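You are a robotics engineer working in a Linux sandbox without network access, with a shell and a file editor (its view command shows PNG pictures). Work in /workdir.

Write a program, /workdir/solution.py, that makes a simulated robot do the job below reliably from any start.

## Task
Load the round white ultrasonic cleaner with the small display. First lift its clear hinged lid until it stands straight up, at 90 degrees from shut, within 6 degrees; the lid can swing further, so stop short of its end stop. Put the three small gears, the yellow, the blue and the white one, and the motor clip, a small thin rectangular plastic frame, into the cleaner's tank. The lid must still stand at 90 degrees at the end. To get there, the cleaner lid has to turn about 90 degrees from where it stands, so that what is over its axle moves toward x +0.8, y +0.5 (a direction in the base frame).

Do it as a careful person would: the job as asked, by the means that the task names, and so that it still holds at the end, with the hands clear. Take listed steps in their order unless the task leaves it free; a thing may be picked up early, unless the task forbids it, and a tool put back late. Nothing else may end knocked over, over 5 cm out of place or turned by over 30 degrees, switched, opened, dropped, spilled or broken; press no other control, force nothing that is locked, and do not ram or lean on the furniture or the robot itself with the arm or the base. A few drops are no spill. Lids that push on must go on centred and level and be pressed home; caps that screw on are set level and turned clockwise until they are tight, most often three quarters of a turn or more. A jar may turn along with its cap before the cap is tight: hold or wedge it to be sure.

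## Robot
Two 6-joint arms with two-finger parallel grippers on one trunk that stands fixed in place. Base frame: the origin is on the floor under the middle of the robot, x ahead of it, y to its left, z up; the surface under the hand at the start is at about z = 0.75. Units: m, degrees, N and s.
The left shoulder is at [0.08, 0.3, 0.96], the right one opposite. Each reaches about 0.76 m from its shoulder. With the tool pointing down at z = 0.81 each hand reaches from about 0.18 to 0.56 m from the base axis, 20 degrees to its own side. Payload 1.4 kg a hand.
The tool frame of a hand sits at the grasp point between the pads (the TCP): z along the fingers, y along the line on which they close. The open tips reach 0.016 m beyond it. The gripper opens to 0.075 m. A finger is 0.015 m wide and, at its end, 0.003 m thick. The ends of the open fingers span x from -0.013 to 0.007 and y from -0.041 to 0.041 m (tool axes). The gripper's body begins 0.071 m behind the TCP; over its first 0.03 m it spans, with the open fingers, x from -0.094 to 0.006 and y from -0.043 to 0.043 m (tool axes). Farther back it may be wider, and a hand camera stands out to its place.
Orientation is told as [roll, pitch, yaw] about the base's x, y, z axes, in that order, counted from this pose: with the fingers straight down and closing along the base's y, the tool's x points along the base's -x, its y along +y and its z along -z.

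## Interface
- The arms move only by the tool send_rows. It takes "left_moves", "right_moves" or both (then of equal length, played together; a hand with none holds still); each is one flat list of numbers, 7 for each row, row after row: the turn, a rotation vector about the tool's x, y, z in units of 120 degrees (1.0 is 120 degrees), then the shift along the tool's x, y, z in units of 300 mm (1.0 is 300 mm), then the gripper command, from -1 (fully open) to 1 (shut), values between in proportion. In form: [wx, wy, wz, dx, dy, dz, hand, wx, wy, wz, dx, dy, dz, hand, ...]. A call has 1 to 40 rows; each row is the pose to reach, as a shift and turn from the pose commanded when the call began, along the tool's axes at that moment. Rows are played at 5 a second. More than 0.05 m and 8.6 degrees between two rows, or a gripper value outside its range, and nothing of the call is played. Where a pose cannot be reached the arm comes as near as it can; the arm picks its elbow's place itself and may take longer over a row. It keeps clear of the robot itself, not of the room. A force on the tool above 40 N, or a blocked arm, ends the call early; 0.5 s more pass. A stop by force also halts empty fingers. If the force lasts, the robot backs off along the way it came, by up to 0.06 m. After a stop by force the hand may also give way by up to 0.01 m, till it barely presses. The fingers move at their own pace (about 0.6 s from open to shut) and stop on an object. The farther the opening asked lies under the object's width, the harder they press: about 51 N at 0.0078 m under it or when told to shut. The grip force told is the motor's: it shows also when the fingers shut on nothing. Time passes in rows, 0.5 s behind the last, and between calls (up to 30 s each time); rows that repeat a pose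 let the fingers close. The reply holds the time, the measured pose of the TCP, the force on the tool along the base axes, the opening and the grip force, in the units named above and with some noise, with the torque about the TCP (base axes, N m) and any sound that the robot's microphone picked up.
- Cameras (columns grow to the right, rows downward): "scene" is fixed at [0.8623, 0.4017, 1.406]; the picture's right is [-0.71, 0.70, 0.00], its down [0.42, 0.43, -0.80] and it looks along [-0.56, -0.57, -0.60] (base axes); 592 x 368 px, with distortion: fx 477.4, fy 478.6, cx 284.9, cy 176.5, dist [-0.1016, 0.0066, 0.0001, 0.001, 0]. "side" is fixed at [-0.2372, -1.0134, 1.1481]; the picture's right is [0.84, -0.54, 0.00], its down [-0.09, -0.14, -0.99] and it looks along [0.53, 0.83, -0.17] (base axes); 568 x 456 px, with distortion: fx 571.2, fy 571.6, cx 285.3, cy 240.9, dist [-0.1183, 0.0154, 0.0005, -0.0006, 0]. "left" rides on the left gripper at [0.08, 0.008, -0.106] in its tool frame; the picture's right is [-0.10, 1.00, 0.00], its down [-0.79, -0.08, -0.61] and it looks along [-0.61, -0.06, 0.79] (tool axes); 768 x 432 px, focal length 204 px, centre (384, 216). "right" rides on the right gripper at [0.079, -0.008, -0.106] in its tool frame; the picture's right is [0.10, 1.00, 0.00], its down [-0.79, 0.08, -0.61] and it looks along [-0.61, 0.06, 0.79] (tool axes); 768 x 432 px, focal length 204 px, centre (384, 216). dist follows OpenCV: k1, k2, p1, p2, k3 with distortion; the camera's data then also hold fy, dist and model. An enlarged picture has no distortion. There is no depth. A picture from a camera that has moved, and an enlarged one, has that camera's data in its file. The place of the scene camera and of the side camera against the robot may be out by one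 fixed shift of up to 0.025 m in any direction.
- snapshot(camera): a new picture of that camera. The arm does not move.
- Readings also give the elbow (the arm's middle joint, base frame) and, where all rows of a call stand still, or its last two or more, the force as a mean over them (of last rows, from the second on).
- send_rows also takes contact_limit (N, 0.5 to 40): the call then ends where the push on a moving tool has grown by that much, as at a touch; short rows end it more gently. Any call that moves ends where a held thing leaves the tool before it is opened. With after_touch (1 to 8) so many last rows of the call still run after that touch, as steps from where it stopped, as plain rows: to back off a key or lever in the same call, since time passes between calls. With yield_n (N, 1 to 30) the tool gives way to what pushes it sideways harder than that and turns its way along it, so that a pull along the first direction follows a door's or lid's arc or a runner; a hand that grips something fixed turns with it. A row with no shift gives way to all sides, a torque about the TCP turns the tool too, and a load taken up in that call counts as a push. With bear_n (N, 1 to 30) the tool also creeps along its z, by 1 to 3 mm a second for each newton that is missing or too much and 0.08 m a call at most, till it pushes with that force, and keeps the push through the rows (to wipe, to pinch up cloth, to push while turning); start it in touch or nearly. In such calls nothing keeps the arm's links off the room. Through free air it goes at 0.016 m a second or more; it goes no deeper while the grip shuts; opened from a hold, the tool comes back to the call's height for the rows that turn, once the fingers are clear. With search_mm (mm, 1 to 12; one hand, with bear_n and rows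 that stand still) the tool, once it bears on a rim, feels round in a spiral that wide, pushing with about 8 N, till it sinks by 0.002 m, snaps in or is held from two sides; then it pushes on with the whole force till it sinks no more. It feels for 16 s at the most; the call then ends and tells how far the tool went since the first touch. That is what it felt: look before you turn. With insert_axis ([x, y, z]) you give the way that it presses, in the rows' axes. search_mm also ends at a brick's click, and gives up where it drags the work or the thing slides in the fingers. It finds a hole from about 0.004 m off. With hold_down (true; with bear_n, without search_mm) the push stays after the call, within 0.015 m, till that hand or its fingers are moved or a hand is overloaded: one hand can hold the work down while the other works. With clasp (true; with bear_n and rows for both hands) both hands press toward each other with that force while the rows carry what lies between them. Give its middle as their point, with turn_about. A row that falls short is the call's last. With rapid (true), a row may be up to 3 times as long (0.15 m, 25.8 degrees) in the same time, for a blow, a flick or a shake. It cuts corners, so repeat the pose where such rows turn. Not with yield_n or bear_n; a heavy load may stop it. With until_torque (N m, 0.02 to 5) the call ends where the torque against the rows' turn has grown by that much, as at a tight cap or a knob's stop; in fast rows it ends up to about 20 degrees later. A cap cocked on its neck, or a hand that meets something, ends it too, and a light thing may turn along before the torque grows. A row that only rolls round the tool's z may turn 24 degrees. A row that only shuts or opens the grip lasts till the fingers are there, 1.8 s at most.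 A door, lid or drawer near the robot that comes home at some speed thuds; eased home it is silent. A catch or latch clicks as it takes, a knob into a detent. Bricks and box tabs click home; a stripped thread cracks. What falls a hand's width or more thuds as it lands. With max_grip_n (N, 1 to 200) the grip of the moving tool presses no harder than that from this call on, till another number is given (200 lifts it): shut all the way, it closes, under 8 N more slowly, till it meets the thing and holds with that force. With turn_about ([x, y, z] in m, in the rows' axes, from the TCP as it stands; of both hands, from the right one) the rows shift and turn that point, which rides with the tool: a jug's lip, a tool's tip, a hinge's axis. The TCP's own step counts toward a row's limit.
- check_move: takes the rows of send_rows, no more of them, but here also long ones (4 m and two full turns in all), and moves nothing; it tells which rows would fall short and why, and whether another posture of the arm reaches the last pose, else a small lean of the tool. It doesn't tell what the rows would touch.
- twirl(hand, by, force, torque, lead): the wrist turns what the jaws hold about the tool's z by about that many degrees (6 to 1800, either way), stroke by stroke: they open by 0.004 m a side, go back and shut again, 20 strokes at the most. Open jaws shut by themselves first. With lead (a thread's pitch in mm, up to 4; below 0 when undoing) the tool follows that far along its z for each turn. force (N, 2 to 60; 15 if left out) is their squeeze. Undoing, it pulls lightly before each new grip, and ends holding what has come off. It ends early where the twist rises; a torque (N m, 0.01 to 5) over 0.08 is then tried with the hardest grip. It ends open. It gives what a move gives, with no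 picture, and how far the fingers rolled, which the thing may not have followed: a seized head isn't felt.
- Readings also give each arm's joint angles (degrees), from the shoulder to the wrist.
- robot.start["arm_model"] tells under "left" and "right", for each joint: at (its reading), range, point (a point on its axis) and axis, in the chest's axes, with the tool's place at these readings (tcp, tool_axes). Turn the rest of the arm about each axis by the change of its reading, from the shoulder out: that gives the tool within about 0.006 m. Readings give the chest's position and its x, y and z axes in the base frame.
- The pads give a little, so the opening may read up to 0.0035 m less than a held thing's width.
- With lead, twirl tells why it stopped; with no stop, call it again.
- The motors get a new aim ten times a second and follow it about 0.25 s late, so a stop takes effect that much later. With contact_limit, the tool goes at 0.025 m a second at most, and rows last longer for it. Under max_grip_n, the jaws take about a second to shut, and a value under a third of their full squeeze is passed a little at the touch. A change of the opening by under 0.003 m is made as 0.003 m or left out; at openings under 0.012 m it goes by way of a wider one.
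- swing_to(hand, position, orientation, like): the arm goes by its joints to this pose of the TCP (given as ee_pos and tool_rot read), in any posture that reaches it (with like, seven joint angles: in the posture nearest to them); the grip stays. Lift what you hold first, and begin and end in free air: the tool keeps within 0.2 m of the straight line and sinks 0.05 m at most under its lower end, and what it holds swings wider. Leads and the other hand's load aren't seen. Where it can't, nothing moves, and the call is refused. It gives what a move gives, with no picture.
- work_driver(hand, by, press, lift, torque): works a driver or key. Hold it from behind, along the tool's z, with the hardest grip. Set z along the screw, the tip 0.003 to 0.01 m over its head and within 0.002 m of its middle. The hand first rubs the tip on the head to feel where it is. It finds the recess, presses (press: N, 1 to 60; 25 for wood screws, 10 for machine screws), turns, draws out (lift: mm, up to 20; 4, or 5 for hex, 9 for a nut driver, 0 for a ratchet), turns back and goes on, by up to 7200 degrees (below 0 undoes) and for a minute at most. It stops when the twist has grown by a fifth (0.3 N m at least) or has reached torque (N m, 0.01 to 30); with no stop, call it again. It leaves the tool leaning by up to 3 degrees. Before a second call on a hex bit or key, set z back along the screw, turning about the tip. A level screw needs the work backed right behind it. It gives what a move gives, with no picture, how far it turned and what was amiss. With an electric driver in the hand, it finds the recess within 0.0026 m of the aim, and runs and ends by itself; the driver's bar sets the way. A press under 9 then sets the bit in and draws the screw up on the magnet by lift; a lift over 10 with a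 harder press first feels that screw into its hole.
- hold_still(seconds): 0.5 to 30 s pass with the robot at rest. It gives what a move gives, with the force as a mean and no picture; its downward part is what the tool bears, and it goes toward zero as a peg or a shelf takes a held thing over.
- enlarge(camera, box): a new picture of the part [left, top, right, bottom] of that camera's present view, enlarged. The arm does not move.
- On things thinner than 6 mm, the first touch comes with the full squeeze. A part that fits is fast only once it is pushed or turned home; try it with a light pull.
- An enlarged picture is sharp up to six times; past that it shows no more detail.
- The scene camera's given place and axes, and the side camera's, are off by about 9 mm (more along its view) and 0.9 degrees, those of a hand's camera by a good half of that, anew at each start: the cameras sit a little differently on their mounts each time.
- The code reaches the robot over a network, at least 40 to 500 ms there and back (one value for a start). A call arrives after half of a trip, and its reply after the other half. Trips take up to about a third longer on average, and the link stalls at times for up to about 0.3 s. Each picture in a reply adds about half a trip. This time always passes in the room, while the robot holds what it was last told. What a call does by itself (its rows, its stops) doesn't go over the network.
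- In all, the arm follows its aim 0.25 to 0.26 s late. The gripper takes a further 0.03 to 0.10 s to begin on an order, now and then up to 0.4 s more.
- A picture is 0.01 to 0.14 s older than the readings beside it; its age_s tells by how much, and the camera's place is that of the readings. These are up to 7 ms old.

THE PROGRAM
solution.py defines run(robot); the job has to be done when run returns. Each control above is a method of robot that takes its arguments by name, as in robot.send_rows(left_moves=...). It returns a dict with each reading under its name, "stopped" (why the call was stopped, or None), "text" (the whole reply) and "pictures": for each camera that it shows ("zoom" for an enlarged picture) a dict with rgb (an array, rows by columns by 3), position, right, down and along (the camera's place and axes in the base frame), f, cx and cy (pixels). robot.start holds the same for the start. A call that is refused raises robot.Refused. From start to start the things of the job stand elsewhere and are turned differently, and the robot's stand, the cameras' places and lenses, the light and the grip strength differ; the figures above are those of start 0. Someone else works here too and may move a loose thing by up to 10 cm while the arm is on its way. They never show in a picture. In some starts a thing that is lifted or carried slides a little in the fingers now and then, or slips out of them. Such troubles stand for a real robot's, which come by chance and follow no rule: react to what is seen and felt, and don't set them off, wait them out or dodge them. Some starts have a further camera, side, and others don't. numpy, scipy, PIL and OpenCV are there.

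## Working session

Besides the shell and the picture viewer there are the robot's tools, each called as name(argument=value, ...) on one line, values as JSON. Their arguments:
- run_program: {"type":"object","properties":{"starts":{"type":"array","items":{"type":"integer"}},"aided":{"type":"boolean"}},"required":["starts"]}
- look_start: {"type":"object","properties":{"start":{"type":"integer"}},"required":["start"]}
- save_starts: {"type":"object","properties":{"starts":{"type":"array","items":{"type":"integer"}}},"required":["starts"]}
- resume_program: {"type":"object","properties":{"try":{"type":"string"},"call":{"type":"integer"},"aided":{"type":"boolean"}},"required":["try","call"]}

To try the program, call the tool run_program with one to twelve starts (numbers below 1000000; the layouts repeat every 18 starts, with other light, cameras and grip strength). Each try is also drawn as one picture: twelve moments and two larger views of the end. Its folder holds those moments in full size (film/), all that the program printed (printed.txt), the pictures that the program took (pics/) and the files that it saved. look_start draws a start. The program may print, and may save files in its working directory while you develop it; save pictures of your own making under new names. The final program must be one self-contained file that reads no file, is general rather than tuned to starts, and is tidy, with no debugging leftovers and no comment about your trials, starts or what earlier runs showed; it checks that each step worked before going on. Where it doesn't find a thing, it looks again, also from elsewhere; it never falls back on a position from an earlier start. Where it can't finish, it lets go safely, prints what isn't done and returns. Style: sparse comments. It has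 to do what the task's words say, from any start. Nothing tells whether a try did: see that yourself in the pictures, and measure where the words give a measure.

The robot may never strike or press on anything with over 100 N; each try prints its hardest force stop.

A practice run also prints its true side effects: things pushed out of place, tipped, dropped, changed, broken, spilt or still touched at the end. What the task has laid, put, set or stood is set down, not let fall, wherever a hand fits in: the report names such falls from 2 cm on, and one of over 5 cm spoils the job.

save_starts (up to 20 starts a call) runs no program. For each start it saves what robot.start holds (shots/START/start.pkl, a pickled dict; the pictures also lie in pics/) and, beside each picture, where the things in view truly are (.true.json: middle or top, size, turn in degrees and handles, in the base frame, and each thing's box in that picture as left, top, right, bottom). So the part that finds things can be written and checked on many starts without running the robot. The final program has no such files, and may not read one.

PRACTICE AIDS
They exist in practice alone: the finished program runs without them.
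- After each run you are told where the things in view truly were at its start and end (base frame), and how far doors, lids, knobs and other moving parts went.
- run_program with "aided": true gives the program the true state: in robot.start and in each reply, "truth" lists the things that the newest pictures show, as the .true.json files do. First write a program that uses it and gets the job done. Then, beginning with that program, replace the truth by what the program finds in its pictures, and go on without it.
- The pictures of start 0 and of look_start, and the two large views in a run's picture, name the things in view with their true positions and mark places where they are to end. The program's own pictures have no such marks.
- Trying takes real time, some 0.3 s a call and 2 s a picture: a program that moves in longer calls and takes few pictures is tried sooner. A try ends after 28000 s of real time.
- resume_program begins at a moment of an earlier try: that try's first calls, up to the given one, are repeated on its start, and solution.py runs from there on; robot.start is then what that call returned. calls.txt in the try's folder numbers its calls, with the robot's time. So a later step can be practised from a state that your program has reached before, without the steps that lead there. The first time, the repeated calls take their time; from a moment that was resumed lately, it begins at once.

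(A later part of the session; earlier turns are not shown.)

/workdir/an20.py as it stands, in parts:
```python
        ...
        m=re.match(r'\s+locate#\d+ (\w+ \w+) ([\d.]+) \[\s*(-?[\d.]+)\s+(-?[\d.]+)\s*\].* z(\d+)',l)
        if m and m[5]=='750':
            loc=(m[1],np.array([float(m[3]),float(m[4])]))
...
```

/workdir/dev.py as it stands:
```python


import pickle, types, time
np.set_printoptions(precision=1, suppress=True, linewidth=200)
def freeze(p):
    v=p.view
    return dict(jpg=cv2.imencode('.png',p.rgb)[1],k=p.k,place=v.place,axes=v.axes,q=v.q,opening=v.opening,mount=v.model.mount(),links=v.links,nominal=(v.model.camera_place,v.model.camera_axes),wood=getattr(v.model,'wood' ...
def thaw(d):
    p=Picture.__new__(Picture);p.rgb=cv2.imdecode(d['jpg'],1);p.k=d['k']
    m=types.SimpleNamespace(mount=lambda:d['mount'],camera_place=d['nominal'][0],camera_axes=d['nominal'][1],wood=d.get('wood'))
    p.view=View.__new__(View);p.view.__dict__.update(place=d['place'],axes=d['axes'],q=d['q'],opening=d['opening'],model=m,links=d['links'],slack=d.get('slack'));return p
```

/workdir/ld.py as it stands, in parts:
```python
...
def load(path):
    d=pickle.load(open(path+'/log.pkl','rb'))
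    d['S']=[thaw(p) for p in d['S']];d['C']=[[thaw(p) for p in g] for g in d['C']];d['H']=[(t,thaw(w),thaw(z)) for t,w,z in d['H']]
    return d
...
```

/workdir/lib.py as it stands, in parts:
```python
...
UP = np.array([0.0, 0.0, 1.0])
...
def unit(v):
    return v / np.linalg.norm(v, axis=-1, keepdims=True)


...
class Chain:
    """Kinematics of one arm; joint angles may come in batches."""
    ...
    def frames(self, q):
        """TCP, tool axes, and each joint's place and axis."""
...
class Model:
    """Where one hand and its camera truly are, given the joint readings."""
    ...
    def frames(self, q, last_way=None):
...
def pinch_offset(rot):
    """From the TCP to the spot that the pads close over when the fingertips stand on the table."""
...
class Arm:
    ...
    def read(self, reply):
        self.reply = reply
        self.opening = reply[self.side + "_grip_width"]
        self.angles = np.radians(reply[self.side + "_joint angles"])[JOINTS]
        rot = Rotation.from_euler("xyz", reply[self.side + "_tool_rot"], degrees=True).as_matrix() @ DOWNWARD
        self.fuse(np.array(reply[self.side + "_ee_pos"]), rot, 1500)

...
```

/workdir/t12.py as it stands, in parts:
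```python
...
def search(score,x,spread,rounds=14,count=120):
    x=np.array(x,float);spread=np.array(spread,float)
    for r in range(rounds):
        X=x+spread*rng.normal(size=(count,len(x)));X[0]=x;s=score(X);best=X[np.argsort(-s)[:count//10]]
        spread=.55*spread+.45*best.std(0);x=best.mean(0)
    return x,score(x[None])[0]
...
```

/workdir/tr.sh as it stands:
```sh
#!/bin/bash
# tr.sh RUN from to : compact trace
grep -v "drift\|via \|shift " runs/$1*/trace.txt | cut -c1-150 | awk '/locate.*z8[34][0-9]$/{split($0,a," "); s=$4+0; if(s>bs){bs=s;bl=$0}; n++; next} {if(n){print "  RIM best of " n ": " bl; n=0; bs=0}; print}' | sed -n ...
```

```bash
cd /workdir; sed -i "s/\\\\s\*\\\\\].\* z(\\\\d+)'/\\\\s*\\\\].*?(?: z(\\\\d+))?\$'/; s/if m and m\[5\]=='750':/if m and m[5] in('750',None):/" an20.py; grep -n "locate" an20.py; python3 an20.py 13
```

```text
10:        m=re.match(r'\s+locate#\d+ (\w+ \w+) ([\d.]+) \[\s*(-?[\d.]+)\s+(-?[\d.]+)\s*\].*?(?: z(\d+))?$',l)
{5: (1, 0), 10: (6, 1), 20: (3, 0), 25: (1, 0), 35: (4, 0), 40: (1, 3), 45: (0, 1)}
t10 r501 MISS 020_start91 blue gear   w 6.6 n3 l  [-0.2  4.8 -4.7] F [-5.1, -4.0, 3.6]
t35 r615 ok   020_start104 blue gear   w14.4 n3 r  [-1.3 -2.2 -7.1] F [-8.6, -6.2, 1.2]
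t35 r314 ok   020_start105 blue gear   w14.4 n3 r  [ 3.1 -2.9 -6.5] F [-10.3, -0.1, 14.2]
t35 r601 ok   020_start91 blue gear   w14.4 n3 r  [-0.3  0.5 -6.4] F [-7.9, -6.0, 2.2]
t35 r584 ok   020_start97 blue gear   w14.6 n5 r  [-1.1  1.3 -6.7] F [-8.0, -4.4, 1.8]
t40 r635 MISS 020_start104 blue gear   w 0.0 n3 r  [-2.  -2.  -5.5] F [-8.8, -6.0, 2.2] moved out -6 side 1
t40 r629 MISS 020_start104 blue gear   w 0.0 n3 r  [-1.2 -0.8 -6.5] F [-11.3, -9.9, 2.4] moved out -13 side -2
t40 r595 MISS 020_start97 blue gear   w 0.0 n3 r  [-2.9  1.2 -6.5] F [-6.5, -4.3, 3.2] moved out -15 side -1
t40 r602 ok   020_start97 white gear  w15.4 n1 r  [-0.1 -1.7 -6.7] F [-10.4, -2.3, 2.8]
t45 r641 MISS 020_start104 blue gear   w 0.0 n3 r  [-1.9 -2.2 -5. ] F [-12.2, -10.3, 3.2] moved out -6 side 1
```

```bash
cd /workdir; grep -B6 -A2 "jaws 0.0 -> 1" runs/017_start57/trace.txt | head -30
```

```text
  locate#16 yellow gear 1.13 [ 515.8 -144.1] off [1. 0.] links 7 el 68 z750
  plan_grasp right cost 0.2 gap 9 open 34 y-29 t10 l-0
   go pick<load<fetch miss [ 0.7 -0.9  0.3] F [-1.4, 0.2, 0.9] w33.8 t111
  locate#18 yellow gear 1.15 [ 515.8 -144.1] off [0. 0.] links 7 el 55 z750
   drift [ 0.1  0.1 -0.3] links 7
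   go close_in<pick<load miss [ 0.8 -0.7 -6.2] F [0.8, 0.2, 3.9] w33.8 t116
   jaws 0.0 -> 16.5 14.2 N
   go withdraw<pick<load miss [0.3 0.7 1.6] F [5.7, 0.5, -1.1] w16.5 t124
  plan_placing right cost 1.9 gap 6 open 22 y-41 t21 l18
--
survey left [11, 11, 13, 18, 16, 15, 15, 7, 9, 19, 9, 11, 16, 9, 9, 12, 9, 6, 6, 9, 7, 9, 3, 7] tips 2
   via 1
   shift cleaner_shif [ 0.1 -0.3  0.2]
   drift [-0.2 -0.4 -0. ] links 7
   go reseat<fetch<attempt miss [ 2.2 -1.4  2.8] F [-3.0, 2.4, 1.1] w27.0 t207
   go close_in<reseat<fetch miss [ 1.8 -0.8 -8.5] F [0.1, 0.9, 6.5] w26.7 t209
   jaws 0.0 -> 16.7 7.8 N
   go reseat<fetch<attempt miss [ 0.5 -0.5  1.9] F [-0.1, 0.8, -2.3] w16.7 t215
   go reseat<fetch<attempt miss [ 2.3 -1.1  1.9] F [-5.1, 5.1, 0.9] w16.7 t217
--
  locate#33 blue gear 0.53 [ 384.4 -168.7] off [-0.5  0.3] links 7 el 83 z750
  plan_grasp right cost 0.1 gap 53 open 32 y22 t10 l0
   go pick<load<fetch miss [1.9 1.  0.9] F [0.0, 0.1, 2.0] w32.1 t253
  locate#35 blue gear 0.84 [ 384.7 -168.7] off [0.2 0. ] links 7 el 54 z750
   drift [0.2 0.3 0.2] links 7
   go close_in<pick<load miss [ 2.1 -0.  -6. ] F [-4.2, -1.8, 7.1] w32.1 t259
   jaws 0.0 -> 14.3 13.6 N
   go withdraw<pick<load miss [-0.2 -0.1  1. ] F [1.0, 0.1, -1.3] w14.3 t266
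  plan_placing right cost 2.7 gap 8 open 19 y122 t14 l-18
--
```

```bash
cd /workdir; sed -i "s/plan_grasp (\\\\w+) gap/plan_grasp (\\\\w+) (?:cost \\\\S+ )?gap/" an20.py; python3 an20.py 13
```

```text
{0: (2, 0), 5: (5, 0), 10: (33, 1), 15: (7, 2), 20: (8, 1), 25: (1, 0), 30: (5, 0), 35: (7, 0), 40: (4, 4), 45: (1, 1), 50: (1, 0)}
t10 r501 MISS 020_start91 blue gear   w 6.6 n3 l  [-0.2  4.8 -4.7] F [-5.1, -4.0, 3.6]
t15 r524 MISS 013_start32 white gear  w 5.0 n1 r  [ 0.2 -1.6 -5.3] F [-4.2, -2.3, 2.2] moved out 1 side 3
t15 r515 MISS 014_start49 white gear  w 4.9 n1 r  [ 1.9 -1.  -6.5] F [-9.4, -0.9, 2.5] moved out 1 side 2
t20 r527 MISS 017_start61 blue gear   w 4.8 n1 r  [ 0.7  1.2 -6.9] F [-8.5, -2.9, 3.5] moved out 7 side 1
t30 r423 ok   013_start29 blue gear   w14.4 n1 r  [ 2.9 -1.3 -5.4] F [-8.1, -1.0, 5.9]
t30 r576 ok   014_start40 white gear  w15.5 n1 r  [ 0.1 -1.  -6.3] F [-9.9, -2.3, 3.1]
t30 r574 ok   014_start53 yellow gear w16.2 n1 r  [-0.4 -0.3 -6.2] F [-8.8, 0.3, 2.4]
t30 r517 ok   017_start56 yellow gear w16.3 n1 r  [ 0.2  0.6 -6.5] F [-6.5, -3.7, 4.3]
t30 r575 ok   017_start71 yellow gear w16.2 n1 r  [-0.5  0.6 -6.5] F [-8.3, -0.1, 2.4]
t35 r524 ok   013_start23 blue gear   w14.5 n1 r  [ 0.4  2.3 -5.5] F [-9.2, -3.2, 5.3]
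t35 r607 ok   014_start46 white gear  w15.2 n1 r  [-0.8  1.7 -6.6] F [-8.1, -2.8, 1.5]
t35 r314 ok   014_start51 blue gear   w14.8 n1 r  [ 2.5 -0.3 -6.4] F [-9.0, 1.2, 12.4]
t35 r615 ok   020_start104 blue gear   w14.4 n3 r  [-1.3 -2.2 -7.1] F [-8.6, -6.2, 1.2]
t35 r314 ok   020_start105 blue gear   w14.4 n3 r  [ 3.1 -2.9 -6.5] F [-10.3, -0.1, 14.2]
t35 r601 ok   020_start91 blue gear   w14.4 n3 r  [-0.3  0.5 -6.4] F [-7.9, -6.0, 2.2]
t35 r584 ok   020_start97 blue gear   w14.6 n5 r  [-1.1  1.3 -6.7] F [-8.0, -4.4, 1.8]
t40 r638 MISS 013_start32 blue gear   w 0.0 n3 r  [-0.8 -0.9 -4.1] F [-8.6, -5.9, 1.5] moved out 14 side 3
t40 r529 ok   014_start53 blue gear   w14.2 n3 r  [-0.7  1.5 -5.7] F [-6.3, -2.9, 4.0]
t40 r630 ok   017_start68 blue gear   w14.4 n5 r  [-1.2 -0.1 -5.7] F [-6.8, -4.6, 1.6]
t40 r529 ok   017_start71 blue gear   w14.4 n1 r  [-0.2  3.4 -5.8] F [-6.8, -3.2, 4.9]
t40 r635 MISS 020_start104 blue gear   w 0.0 n3 r  [-2.  -2.  -5.5] F [-8.8, -6.0, 2.2] moved out -6 side 1
t40 r629 MISS 020_start104 blue gear   w 0.0 n3 r  [-1.2 -0.8 -6.5] F [-11.3, -9.9, 2.4] moved out -13 side -2
t40 r595 MISS 020_start97 blue gear   w 0.0 n3 r  [-2.9  1.2 -6.5] F [-6.5, -4.3, 3.2] moved out -15 side -1
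t40 r602 ok   020_start97 white gear  w15.4 n1 r  [-0.1 -1.7 -6.7] F [-10.4, -2.3, 2.8]
t45 r601 ok   017_start61 white gear  w15.3 n3 r  [-2.1 -5.1 -5.4] F [-9.9, -2.3, 1.3]
t45 r641 MISS 020_start104 blue gear   w 0.0 n3 r  [-1.9 -2.2 -5. ] F [-12.2, -10.3, 3.2] moved out -6 side 1
t50 r652 ok   013_start32 blue gear   w14.4 n3 r  [-0.1 -0.3 -4.5] F [-6.7, -5.2, 2.5]
```

```bash
cd /workdir; cat > an21.py <<'E'
import re,sys
from ld import *
for run in sys.argv[1:]:
    d=glob.glob('runs/%s*'%run)[0];L=pickle.load(open(d+'/log.pkl','rb'));T=open(d+'/trace.txt').read().split('\n')
    n=int(d.split('start')[1])%18;s=pickle.load(open(f'shots/{n}/start.pkl','rb'))
    m=Model(Chain(s['arm_model']['right'],np.array(s['chest position']),np.eye(3)));m.errors=L['errors'][0]
    M=[x for x in L['moves'] if x[0]=='right'];out=''
    for x in M:
        m.last_way=np.clip(m.last_way+(x[5]-x[2])/.002,-1,1)
        prev=[l for l in T[:x[9]] if 'locate#' in l or 'plan_grasp' in l]
        if not prev or 'gear' not in prev[-1]: continue
        nxt=T[x[9]] if x[9]<len(T) else ''
        if 'close_in<pick' in nxt or 'jaws 0.0' in nxt and 'close_in<pick' in T[x[9]-1]:
            g=re.search(r'\[\s*(-?[\d.]+)\s+(-?[\d.]+)\s*\]',prev[-1]);at=np.array([float(g[1]),float(g[2]),750])/1000
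            p,R=m.frames(x[5])[:2];e=(p+pinch_offset(R)-at)*1000;h=unit(np.cross(R[:,1],UP));tilt=np.degrees(np.arctan2(-R[2,0],-R[2,2]))
            out+=' | %.1f %.1f'%(e@h,e[2])
            if 'jaws' in nxt and (x[7]<.02):
                if tilt>28: print(d[5:],'t%.0f'%tilt,'w%4.1f'%(x[7]*1e3),'out/up',out)
                out=''
E
python3 an21.py 020_start104 020_start97 020_start91 017_start61 017_start68 017_start71 014_start46 014_start40
```

```text
020_start104 t46 w 0.0 out/up  | 4.6 1.5 | -11.6 14.6 | 1.9 1.3 | 4.1 5.0 | 3.4 2.0
020_start104 t41 w 0.0 out/up  | 4.1 4.8 | -9.5 19.3 | 1.6 1.9 | 2.5 2.7 | 2.6 4.3
020_start104 t41 w 0.0 out/up  | 2.9 1.7 | -12.5 11.7 | 0.2 1.4 | 1.9 2.7 | 0.9 2.5
020_start104 t36 w14.4 out/up  | 3.4 2.0 | -8.1 18.4 | 0.3 1.8 | 0.7 2.3 | 1.0 2.5
020_start97 t41 w 0.0 out/up  | 1.6 1.1 | -9.0 14.1 | 0.9 1.3 | 2.1 3.6 | 1.6 2.3
020_start97 t35 w14.6 out/up  | 2.5 1.2 | -9.7 12.3 | 2.3 1.5 | -13.0 11.4 | -1.8 1.2 | -1.6 2.1 | -1.5 2.1
020_start97 t41 w15.4 out/up  | 2.9 2.9 | 1.8 5.3
020_start91 t35 w14.4 out/up  | 3.4 1.4 | -8.8 15.1 | -0.7 1.5 | -0.8 2.0 | -0.9 2.1
020_start91 t50 w 6.6 out/up  | -4.8 1.2 | -6.1 19.3 | -1.6 1.2 | -1.3 1.5 | -1.0 1.5
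017_start61 t46 w15.3 out/up  | 1.1 1.2 | -8.7 13.3 | -0.1 1.3 | 0.7 2.5 | 2.0 2.0
017_start68 t41 w14.4 out/up  | 4.5 1.7 | -11.7 13.3 | 1.0 1.8 | 3.6 2.1 | -12.9 13.2 | 2.3 1.8 | -13.6 13.7 | -1.4 1.9 | -0.3 2.6 | -0.1 2.7
017_start71 t30 w16.2 out/up  | 2.0 2.2 | 1.4 3.2 | 1.7 3.7
017_start71 t40 w14.4 out/up  | -0.1 1.5 | -0.1 2.1 | -0.1 2.1
014_start46 t35 w15.2 out/up  | 2.6 1.6 | -10.6 13.0 | 1.3 1.5 | 1.7 1.6 | 2.4 2.8 | 1.6 2.1
014_start40 t30 w15.5 out/up  | 0.9 1.5 | 1.0 2.3 | 0.9 2.2
```

```bash
cd /workdir; cat > an22.py <<'E'
import re,sys
from ld import *
np.set_printoptions(precision=0,suppress=True,linewidth=200)
for d in sorted(glob.glob('runs/0*')):
    if int(d[5:8])<17 or not glob.glob(d+'/trace.txt'): continue
    T=open(d+'/trace.txt').read().split('\n')
    if not any('passed its limit' in l or 'did not follow' in l for l in T): continue
    L=pickle.load(open(d+'/log.pkl','rb'))
    for x in L['moves']:
        if x[9]>=2 and any('STOP' in l and 'limit' in l for l in T[x[9]-2:x[9]]) and np.abs(x[4][-1]-x[5]).max()>.01 or x[9]<len(T) and 'did not follow' in T[x[9]]:
            print(d[5:],x[0],x[1],'from',np.degrees(x[2]),'to',np.degrees(x[4][-1]),'at',np.degrees(x[5]),x[8])
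s=pickle.load(open(f'shots/0/start.pkl','rb'));c=Chain(s['arm_model']['right'],np.array(s['chest position']),np.eye(3));print(np.degrees(c.low),np.degrees(c.high))
E
python3 an22.py; ./tr.sh 020_start105 25 140
```

```text
019_start82 right send<follow<go from [ 48.  49.  86.  15. 137.  66.] to [ 47.  48.  85.  14. 137.  66.] at [ 48.  49.  86.  16. 137.  66.] [-3.4, -0.6, -0.7]
019_start82 right send<follow<go from [ 48.  49.  86.  16. 137.  66.] to [ 47.  48.  85.  14. 137.  66.] at [ 48.  49.  86.  16. 137.  66.] [-3.3, -0.7, -1.8]
019_start86 left send<follow<go from [ 25.  61.  48.  24.  75. -15.] to [ 27.  87.  19.  28.  77. -14.] at [ 27.  83.  24.  26.  77. -14.] [-0.8, 1.4, -3.0]
019_start86 left send<follow<go from [ 27.  83.  24.  26.  77. -14.] to [ 25.  61.  47.  25.  75. -16.] at [ 26.  61.  48.  24.  76. -15.] [11.0, -6.0, 1.1]
020_start104 right send<follow<follow from [ 28.  71.  25.  49. 108. 104.] to [ 24.  64.  35.  36.  78. -44.] at [26. 70. 24. 45. 98. 89.] [8.5, 3.5, -0.5]
020_start104 right send<follow<follow from [26. 70. 25. 44. 98. 89.] to [19. 65. 26. 50. 89. 58.] at [19. 65. 26. 51. 90. 58.] [-9.8, -3.6, -1.9]
020_start104 left send<follow<follow from [ 25.  61.  48.  24.  76. -15.] to [ 27.  92.  19.  33.  77. -14.] at [ 27.  83.  24.  26.  77. -15.] [-23.5, 11.4, 1.9]
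020_start104 left send<follow<follow from [ 27.  83.  24.  26.  77. -15.] to [ 25.  61.  47.  25.  75. -16.] at [ 27.  85.  24.  27.  77. -15.] [10.0, -5.6, -1.7]
020_start104 left send<follow<follow from [ 27.  85.  24.  27.  77. -15.] to [ 25.  61.  47.  25.  75. -16.] at [ 26.  60.  47.  26.  76. -16.] [11.9, -5.5, 0.5]
[-146.  -86.   20.  -86.    4. -116.] [170. 116. 172.  86. 176. 116.]
   entry miss [0.8 1.4 0.1] [-0.2, -0.9, 1.4]
   go close_in<set_down<_set_down miss [ 0.8  0.1 -0.5] F [0.1, -1.0, 1.7] w16.6 t164
   jaws 21.6 -> 21.2 0.0 N
   go withdraw<set_down<_set_down miss [0.5 0.5 2.4] F [-0.3, -0.8, -2.7] w21.2 t170
  locate#21 yellow gear 0.46 [449.4  65. ] off [27.2 17.2] links 7 el 75 z781
  tank#21 let go [23.6 14.6 12.7] new [-30.8   9.4]
  locate#23 blue gear 0.59 [ 393.2 -272.8] off [-0.7  0. ] links 7 el 82 z750
  plan_grasp right gap 2 open 32 y-31 t45 l0
  locate#25 blue gear 0.73 [ 393.4 -272.8] off [0.2 0. ] links 7 el 60 z750
  plan_grasp right gap 3 open 32 y-31 t45 l0
  locate#27 blue gear 0.74 [ 393.2 -273.3] off [ 0.  -0.5] links 7 el 58 z750
  plan_grasp right gap 5 open 32 y-25 t35 l0
   go pick<load<fetch miss [ 2.3 -0.3  1.6] F [-0.3, 1.3, 2.5] w31.3 t221
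  locate#29 blue gear 0.85 [ 393.2 -273. ] off [ 0.  -0.2] links 7 el 40 z750
  LAG 14 [-0.6  2.7 -0.5 -3.2 -0.4 -0.2] q [ 11.   21.  141.   -8.9 110.4  31. ] clock: 229.3 | left_ee_pos: [0.3973, 0.2998, 0.8851] | left_tool_rot:
   go close_in<pick<load miss [ 5.2 -1.4 -6.6] F [-11.8, -0.2, 16.5] w31.0 t229
   go close_in<pick<load miss [-0.8  0.  -0.5] F [1.8, 0.9, -2.6] w31.3 t231
   go close_in<pick<load miss [ 3.1 -2.9 -6.5] F [-10.3, -0.1, 14.2] w31.0 t233
   jaws 0.0 -> 14.4 15.4 N
   go withdraw<pick<load miss [-0.1  0.6 -0.4] F [0.0, -0.6, -2.3] w14.4 t240
  plan_placing right gap 7 open 19 y51 t43 l-1
  way [   7.7 -106.1   60.1   -7.2  -49.2   60.1    0.     0.    15. ]
   go _set_down<load<fetch miss [-0.3  0.6  0.1] F [-3.1, -2.3, -0.3] w14.4 t257
   go close_in<_set_down<load miss [0.7 1.4 0.5] F [0.5, 0.0, 0.9] w14.4 t259
   jaws 22.4 -> 22.3 0.0 N
   go _set_down<load<fetch miss [-0.1 -0.4  0.9] F [-0.2, -0.6, -1.8] w22.3 t263
TROUBLE practice drop _set_down<load<fetch
   jaws 0.0 -> 0.0 24.7 N
  locate#32 blue gear 0.07 [451.2  50.3] off [29.   2.5] links 7 el 82 z781
  locate#34 blue gear 0.18 [422.7   5. ] off [  0.5 -42.8] links 7 el 69 z781
  tank#34 let go [  3.7 -62.9 103. ] new [30.5 31.9]
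  locate#36 blue gear 0.14 [429.4   6. ] off [  7.2 -41.8] links 7 el 70 z781
  tank#36 let go [  3.7 -62.9 103. ] new [27.  34.4]
  locate#38 white gear 1.07 [ 539.3 -151.7] off [ 0.5 -0.3] links 7 el 80 z750
  plan_grasp right gap 12 open 33 y17 t10 l0
   go pick<load<fetch miss [-0.3  0.1  0.3] F [1.0, 0.4, 1.4] w33.1 t312
  locate#40 white gear 0.98 [ 539.6 -151.4] off [0.2 0.3] links 7 el 55 z750
   go close_in<pick<load miss [ 1.3  0.8 -6.9] F [-5.0, -1.3, 5.3] w33.1 t320
   jaws 0.0 -> 15.1 13.6 N
   go withdraw<pick<load miss [0.8 0.3 2.8] F [1.6, 0.6, -1.2] w15.1 t327
  plan_placing right gap 6 open 20 y-35 t16 l20
  way [  17.1 -109.4   62.7    0.5  -54.6   62.7    0.     0.    15. ]
   entry miss [ 0.9  0.5 -1.1] [-2.8, -4.7, 1.0]
   go close_in<set_down<_set_down miss [ 0.7  1.  -0.3] F [0.3, 0.1, 1.4] w15.5 t346
   jaws 20.1 -> 20.5 0.0 N
   go withdraw<set_down<_set_down miss [0.8 0.1 2.4] F [1.0, 0.6, -3.8] w20.5 t351
  locate#43 white gear 0.54 [429.9  65.8] off [ 7.7 18. ] links 7 el 76 z781
  tank#43 let go [ 4.2 16.7 11.9] new [-18.7  -5.9]
  locate#45 motor clip 0.90 [ 251.5 -189.6] off [-0.5  0. ] links 7 el 74 z750
  plan_grasp right gap 9 open 48 y-0 t-10 l0
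   go pick<load<fetch miss [0.9 0.9 1.1] F [0.3, -1.2, 3.0] w48.2 t375
  locate#47 motor clip 1.83 [ 252.  -189.1] off [0.5 0.5] links 7 el 73 z750
   go close_in<pick<load miss [ 0.2  0.2 -7.3] F [0.9, -1.4, 10.0] w48.2 t383
   jaws 0.0 -> 31.7 8.2 N
   go withdraw<pick<load miss [ 0.1 -0.6 -0.4] F [0.2, 1.0, -3.1] w31.7 t390
  plan_placing right gap 4 open 37 y-35 t9 l18
  way [ 75.5 -74.1  66.1  28.4 -42.9  66.1   0.    0.   15. ]
   go _set_down<load<fetch miss [1.  1.2 3. ] F [4.6, 3.3, -0.7] w31.7 t407
   go close_in<_set_down<load miss [1.1 1.1 0.4] F [3.9, 1.7, 0.0] w31.7 t409
   jaws 39.7 -> 40.0 0.1 N
   go _set_down<load<fetch miss [-0.9  0.2  0.1] F [6.0, 2.4, -0.2] w40.0 t414
TROUBLE practice drop _set_down<load<fetch
   jaws 0.0 -> 0.0 39.6 N
  locate#50 motor clip 0.24 [442.7  80.3] off [20.5 32.5] links 7 el 79 z781
  locate#52 motor clip 0.26 [440.2  79.8] off [18. 32.] links 7 el 72 z781
  tank#52 let go [ 43.6 -35.2 113. ] new None
  RIM best of 18:   locate#54 motor clip 1.06 [371.4   7.4] off [-5.  -2.5] links 7 el 83 z838
  plan_grasp right gap 6 open 50 y45 t10 l0
   go pick<load<fetch miss [ 1.1  0.2 -0.3] F [0.5, -0.6, 1.5] w50.4 t467
  RIM best of 1:   locate#56 motor clip 0.57 [366.9  18.4] off [-4.5 11. ] links 7 el 55 z838
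   go close_in<pick<load miss [ 1.6 -0.2 -4.8] F [-0.7, 0.3, 3.1] w50.4 t475
   jaws 0.0 -> 0.0 3.0 N
   jaws 50.3 -> 50.0 0.1 N
   go withdraw<pick<load miss [ 0.5 -0.8  2. ] F [-0.5, 1.2, -2.2] w50.0 t487
TROUBLE fingers missed motor clip pick<load<fetch
  locate#59 motor clip 0.29 [444.2  49.3] off [22.   1.5] links 7 el 71 z781
  locate#61 motor clip 0.45 [439.7   8.8] off [ 17.5 -39. ] links 7 el 62 z781
  tank#61 let go [ 43.6 -35.2 113. ] new [39.2 20.8]
  locate#63 motor clip 0.30 [399.2  18.8] off [-23. -29.] links 7 el 76 z781
  locate#65 motor clip 0.47 [388.2  53.8] off [-34.   6.] links 7 el 72 z781
  tank#65 let go [ 43.6 -35.2 113. ] new None
TROUBLE motor clip is not seen in tank fetch<attempt<_run_code
  locate#67 motor clip 0.30 [440.2  79.8] off [18. 32.] links 7 el 72 z781
  locate#69 motor clip 0.37 [432.2  60.3] off [10.  12.5] links 7 el 68 z781
  tank#69 let go [ 43.6 -35.2 113. ] new None
  RIM best of 18:   locate#71 motor clip 1.06 [372.4  -0.6] off [ -4.  -10.5] links 7 el 83 z838
  plan_grasp right gap 6 open 51 y56 t10 l0
   go pick<load<fetch miss [0.  0.7 0.2] F [0.6, -0.7, 1.8] w50.0 t592
  RIM best of 1:   locate#73 motor clip 0.59 [373.4   7.4] off [1. 8.] links 7 el 55 z838
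   go close_in<pick<load miss [ 0.3  0.5 -4.6] F [1.1, 0.9, 4.8] w50.0 t601
   jaws 0.0 -> 0.0 2.3 N
   jaws 50.6 -> 50.4 0.1 N
   go withdraw<pick<load miss [ 0.5 -0.5  2.8] F [0.6, 1.1, -1.4] w50.4 t613
TROUBLE fingers missed motor clip pick<load<fetch
  locate#76 motor clip 0.32 [441.7  80.8] off [19.5 33. ] links 7 el 79 z781
  locate#78 motor clip 0.39 [431.7  59.3] off [ 9.5 11.5] links 7 el 66 z781
  tank#78 let go [ 43.6 -35.2 113. ] new None
  RIM best of 18:   locate#80 motor clip 1.11 [369.4   7.4] off [-7.  -2.5] links 7 el 84 z838
  plan_grasp right gap 6 open 50 y45 t10 l-0
   go pick<load<fetch miss [ 0.5  0.1 -0.8] F [0.6, -0.8, 1.5] w50.4 t678
  RIM best of 1:   locate#82 motor clip 0.57 [366.4  18.4] off [-3. 11.] links 7 el 55 z838
   go close_in<pick<load miss [ 0.8  0.6 -5. ] F [1.8, 1.0, 5.1] w50.4 t687
   jaws 0.0 -> 0.0 0.0 N
   jaws 50.2 -> 50.4 0.1 N
   go withdraw<pick<load miss [-0.5 -0.1  1.6] F [-0.8, -0.3, -2.0] w50.4 t699
TROUBLE fingers missed motor clip pick<load<fetch
  locate#85 motor clip 0.28 [441.7  80.8] off [19.5 33. ] links 7 el 74 z781
  locate#87 motor clip 0.29 [442.2  80.3] off [20.  32.5] links 7 el 79 z781
  tank#87 let go [ 43.6 -35.2 113. ] new None
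  RIM best of 18:   locate#89 motor clip 1.19 [378.9   3.9] off [ 2.5 -6. ] links 7 el 77 z838
  plan_grasp right gap 6 open 49 y50 t50 l0
  RIM best of 1:   locate#91 motor clip 0.16 [388.4   8.9] off [9.5 5. ] links 7 el 32 z838
   go close_in<pick<load miss [-3.5 -1.5 -4.9] F [-2.0, -3.2, 2.0] w50.4 t764
   go close_in<pick<load miss [0.9 1.1 2.1] F [2.1, 2.4, -1.8] w50.4 t766
   go close_in<pick<load miss [ 1.4  2.5 -2.7] F [-6.3, -4.9, 6.3] w50.4 t768
   go close_in<pick<load miss [1.3 0.4 1.9] F [1.5, 2.7, -1.6] w50.4 t770
```

```bash
cd /workdir; ./tr.sh 020_start91 14 190 | grep -v "go close_in<set\|go withdraw\|z781"
```

```text
LID 89.5 true 90.1
  locate#16 yellow gear 0.90 [ 612.9 -124.3] off [2.  0.5] links 7 el 69 z750
  plan_grasp right gap 1 open 26 y42 t50 l0
  locate#18 yellow gear 0.91 [ 613.4 -124.5] off [ 0.5 -0.3] links 7 el 56 z750
  plan_grasp right gap 1 open 26 y42 t50 l0
  locate#20 yellow gear 0.84 [ 613.4 -124.3] off [0.5 0. ] links 7 el 52 z750
  plan_grasp right gap 0 open 34 y42 t50 l0
  locate#22 yellow gear 0.59 [ 613.7 -124.3] off [0.8 0. ] links 7 el 31 z750
   go close_in<pick<load miss [-1.8  3.5 -5.4] F [-5.9, -1.9, 3.4] w33.9 t168
   go close_in<pick<load miss [ 1.7 -0.   2.5] F [3.5, 0.8, -2.5] w33.9 t170
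   go close_in<pick<load miss [-0.8  1.9 -5.4] F [-5.5, -2.3, 3.5] w33.9 t172
  STOP stopped in row 2 (right hand): the held thing left the tool; the commanded pose is now the [-1.4, -0.1, 0.3]
TROUBLE  row 2 (right hand): held thing left tool; commanded pose is now measu play<play<send
   jaws 34.0 -> 34.0 0.1 N
  locate#25 yellow gear 0.90 [ 601.8 -143.1] off [0.8 0. ] links 7 el 69 z750
  plan_grasp right gap 7 open 34 y-14 t25 l0
   go pick<load<fetch miss [ 1.7 -2.2  0.5] F [-6.7, -1.7, 1.4] w34.0 t211
  locate#27 yellow gear 0.90 [ 601.8 -143.1] off [0. 0.] links 7 el 44 z750
   go close_in<pick<load miss [ 1.4 -1.3 -7. ] F [1.4, 1.8, 3.7] w33.9 t218
   jaws 0.0 -> 16.4 14.6 N
  plan_placing right gap 7 open 21 y-19 t30 l20
  way [ 52.8 -73.8  62.6  10.  -36.8  62.6   0.    0.   15. ]
   entry miss [ 0.   0.8 -1.1] [-2.1, -2.4, 1.0]
   jaws 21.4 -> 21.4 0.1 N
  tank#30 let go [23.6 17.2 13.5] new [-27.2   9.9]
  locate#32 blue gear 0.59 [ 418.7 -144.6] off [0. 0.] links 7 el 76 z750
  plan_grasp right gap 58 open 32 y23 t10 l0
   go pick<load<fetch miss [ 0.3  0.7 -0.4] F [0.5, 0.1, 2.8] w31.4 t278
  locate#34 blue gear 0.81 [ 418.5 -145.1] off [-0.2 -0.5] links 7 el 54 z750
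   go close_in<pick<load miss [ 2.   0.6 -6.9] F [-1.1, -0.8, 6.7] w31.4 t284
   jaws 0.0 -> 14.5 10.8 N
  plan_placing right gap 7 open 20 y-19 t16 l20
  way [ 79.7 -69.3  62.7  32.7 -31.4  62.7   0.    0.   15. ]
   go _set_down<load<fetch miss [0.9 2.2 3.7] F [11.6, 6.6, 1.0] w14.5 t310
   go close_in<_set_down<load miss [ 1.2  1.5 -1.5] F [2.5, 0.3, 1.1] w14.5 t312
   jaws 22.5 -> 22.5 0.2 N
   go _set_down<load<fetch miss [-0.4 -0.1  4.4] F [-1.6, -1.0, -0.4] w22.5 t316
TROUBLE practice drop _set_down<load<fetch
   jaws 0.0 -> 0.0 22.2 N
  tank#39 let go [ 47.3 -31.3 102. ] new None
  RIM best of 18:   locate#41 blue gear 0.04 [486.1 151. ] off [-0.2  9.5] links 7 el 61 z838
  locate#43 blue gear 0.70 [590.5  17.5] off [ 1.2 -0.5] links 7 el 69 z750
  plan_grasp right gap 2 open 24 y37 t35 l-0
  locate#45 blue gear 0.75 [590.2  17.5] off [-0.2  0. ] links 7 el 46 z750
  plan_grasp right gap 2 open 24 y37 t35 l-0
  locate#47 blue gear 0.70 [590.5  17.2] off [ 0.  -0.3] links 7 el 55 z750
  plan_grasp right gap 5 open 24 y37 t35 l-0
   go pick<load<fetch miss [0.8 1.9 0.9] F [-4.4, -3.2, 0.9] w24.0 t385
  locate#49 blue gear 0.75 [590.5  17.2] off [ 0.  -0.3] links 7 el 39 z750
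   go close_in<pick<load miss [-2.1 -0.5 -6.3] F [-5.8, -3.7, 3.1] w24.0 t393
   go close_in<pick<load miss [0.5 0.3 3.8] F [6.9, 3.7, -0.6] w24.0 t394
   go close_in<pick<load miss [-0.3  0.5 -6.4] F [-7.9, -6.0, 2.2] w24.0 t396
   jaws 0.0 -> 14.4 13.3 N
  plan_placing right gap 8 open 19 y-23 t16 l19
  way [  37.5 -106.6   62.5   17.9  -52.5   62.5    0.     0.    15. ]
  STOP stopped in row 13 (right hand): the held thing left the tool; the commanded pose is now th [-0.5, 0.2, -0.2]
TROUBLE  row 13 (right hand): held thing left tool; commanded pose is now meas play<play<send
   jaws 0.0 -> 0.4 0.0 N
  tank#53 let go [ 34.  -94.2  82.7] new None
  RIM best of 18:   locate#55 blue gear 0.03 [404.2  42. ] off [-6.7 -9.8] links 7 el 78 z838
  locate#57 blue gear 0.00 [ 366.2 -190.6] off [-25. -25.] links 7 el 76 z750
  locate#59 blue gear 0.39 [501.2  24.5] off [-2.  -0.8] links 7 el 77 z750
  plan_grasp right gap -1 open 32 y108 t50 l0
  locate#61 blue gear 0.32 [501.7  23.5] off [ 0.5 -1. ] links 7 el 48 z750
  plan_grasp right gap -1 open 32 y108 t50 l0
  locate#63 blue gear 0.28 [500.7  24. ] off [-0.5 -0.5] links 7 el 48 z750
  plan_grasp right gap -1 open 32 y108 t50 l0
  plan_grasp left gap -8 open 32 y-56 t10 l0
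  locate#65 blue gear 0.17 [499.5  25.2] off [-1.7  0.8] links 7 el 31 z750
  locate#65 blue gear 0.17 [499.5  25.2] off [-0.7  0.8] links 7 el 31 z750
   go close_in<pick<load miss [ 0.7  6.4 -4.7] F [-6.5, -3.7, 4.4] w31.2 t503
   go close_in<pick<load miss [ 1.9 -1.2  0.7] F [6.5, 2.1, -1.3] w31.4 t505
   go close_in<pick<load miss [-0.2  4.8 -4.7] F [-5.1, -4.0, 3.6] w31.2 t507
   jaws 0.0 -> 6.6 9.5 N
  plan_placing right gap 8 open 12 y123 t37 l-19
  way [ 66.9 -88.5  61.3  22.7 -50.5  61.3   0.    0.   15. ]
   entry miss [2.  2.  2.4] [-4.6, -4.7, 0.1]
   jaws 11.5 -> 11.5 0.1 N
  tank#68 let go [ 7.9 28.4 13.5] new [-41.7  -9.6]
  locate#70 white gear 1.03 [ 543.6 -206.7] off [ 0.2 -1. ] links 7 el 74 z750
  plan_grasp right gap 9 open 33 y-1 t10 l0
   go pick<load<fetch miss [3.6 0.2 2. ] F [-3.1, -0.1, 1.2] w32.5 t567
  locate#72 white gear 1.03 [ 543.6 -207. ] off [ 0.  -0.3] links 7 el 53 z750
   go close_in<pick<load miss [ 3.2  0.4 -6.9] F [3.3, 0.9, 4.9] w32.5 t575
   go close_in<pick<load miss [-0.1  0.2  2.1] F [2.7, 1.2, -1.6] w32.5 t577
   go close_in<pick<load miss [ 3.3  0.5 -6.9] F [0.1, 0.4, 5.1] w32.5 t579
   jaws 0.0 -> 15.4 15.3 N
  plan_placing right gap 7 open 20 y131 t23 l-16
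  way [  12.2 -105.    62.7    0.2  -48.9   62.7    0.     0.    15. ]
   entry miss [ 0.8  1.1 -0.7] [-5.0, -5.0, -0.3]
   jaws 20.4 -> 20.4 0.0 N
  tank#75 let go [ 5.  10.6 13.8] new [-12.8  -4.3]
  locate#77 motor clip 1.55 [ 454.5 -234.1] off [-1.  0.] links 7 el 70 z750
  plan_grasp right gap 6 open 48 y27 t10 l0
   go pick<load<fetch miss [1.4 0.2 1.2] F [0.3, 0.7, 1.8] w48.4 t645
  locate#79 motor clip 1.46 [ 454.5 -234.1] off [0. 0.] links 7 el 53 z750
   go close_in<pick<load miss [ 2.   1.3 -6.6] F [-2.9, -0.4, 6.3] w48.4 t652
   jaws 0.0 -> 31.8 8.1 N
  plan_placing right gap 6 open 36 y-20 t23 l19
  way [ 75.4 -51.4  64.2   7.3 -32.7  64.2   0.    0.   15. ]
   go _set_down<load<fetch miss [0.5 0.7 5. ] F [5.6, 3.5, 0.0] w31.4 t678
   go close_in<_set_down<load miss [0.9 0.6 2.3] F [4.6, 4.0, -0.6] w31.4 t679
   go close_in<_set_down<load miss [0.4 0.1 3. ] F [-1.2, -0.5, -2.0] w31.4 t681
   go close_in<_set_down<load miss [ 0.8 -0.2 -4.6] F [-0.7, -0.6, 0.0] w31.4 t683
   go close_in<_set_down<load miss [-0.1  0.1  1.7] F [-1.1, 0.1, -1.4] w31.4 t685
   go close_in<_set_down<load miss [ 0.4  1.3 -0.1] F [1.1, 1.3, 1.1] w31.4 t686
   jaws 39.4 -> 39.4 0.0 N
   go _set_down<load<fetch miss [-0.1  0.6  3.5] F [-1.1, -0.1, -2.5] w39.4 t691
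TROUBLE practice drop _set_down<load<fetch
   jaws 0.0 -> 0.0 2.0 N
  tank#84 let go [ 46.8 -28.9 107.7] new None
  RIM best of 18:   locate#86 motor clip 0.92 [403.5  49.3] off [-7.5 -2.5] links 7 el 83 z838
  locate#88 motor clip 1.61 [566.   42.2] off [-0.5 -1. ] links 7 el 67 z750
  plan_grasp right gap 2 open 51 y58 t35 l-0
  locate#90 motor clip 1.77 [566.   42.7] off [0.  0.5] links 7 el 62 z750
  plan_grasp right gap 2 open 51 y58 t35 l-0
  locate#92 motor clip 1.62 [566.5  40.2] off [ 0.5 -2. ] links 7 el 48 z750
  plan_grasp right gap 2 open 51 y58 t35 l-0
   go pick<load<fetch miss [-0.3  2.3 -0.7] F [-5.8, -3.8, 0.3] w50.7 t784
  locate#94 motor clip 1.30 [564.5  38.7] off [-1.5 -3.5] links 7 el 39 z750
   go close_in<pick<load miss [-0.7  0.9 -6.3] F [-7.0, -4.3, 3.3] w50.7 t792
   jaws 0.0 -> 0.0 0.1 N
   jaws 51.2 -> 51.3 0.1 N
TROUBLE fingers missed motor clip pick<load<fetch
  tank#99 let go [ 46.8 -28.9 107.7] new None
  RIM best of 18:   locate#101 motor clip 1.10 [412.   46.3] off [ 1.  -5.5] links 7 el 86 z838
  plan_grasp right gap 12 open 56 y-27 t35 l-0
   go pick<load<fetch miss [ 2.1 -0.1  2.7] F [3.6, 7.8, 0.5] w56.3 t873
  RIM best of 1:   locate#103 motor clip 0.41 [404.   58.3] off [-8. 12.] links 7 el 39 z838
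   go close_in<pick<load miss [ 0.9  0.3 -0.4] F [-1.8, 0.7, 0.8] w56.3 t882
   jaws 0.0 -> 15.8 7.7 N
   jaws 56.1 -> 56.5 0.0 N
TROUBLE fingers missed motor clip pick<load<fetch
  tank#108 let go [ 46.8 -28.9 107.7] new None
  RIM best of 18:   locate#110 motor clip 0.89 [406.5  47.8] off [-4.5 -4. ] links 7 el 87 z838
  locate#112 motor clip 0.98 [576.5  61.6] off [-3.  1.] links 7 el 65 z750
  plan_grasp right gap -2 open 66 y77 t50 l0
  locate#114 motor clip 1.56 [580.   58.6] off [ 3.5 -3. ] links 7 el 44 z750
  plan_grasp right gap -2 open 66 y77 t50 l0
  locate#116 motor clip 1.32 [576.5  58.6] off [ 0. -3.] links 7 el 44 z750
  plan_grasp right gap -2 open 66 y77 t50 l0
  plan_grasp left gap -9 open 53 y29 t35 l0
  locate#118 motor clip 1.37 [580.   56.1] off [ 3.5 -5.5] links 7 el 32 z750
TROUBLE motor clip has been moved pick<load<fetch
  tank#122 let go [ 46.8 -28.9 107.7] new None
  locate#124 motor clip 1.17 [578.8  61.2] off [-0.5  0.5] links 7 el 69 z750
```

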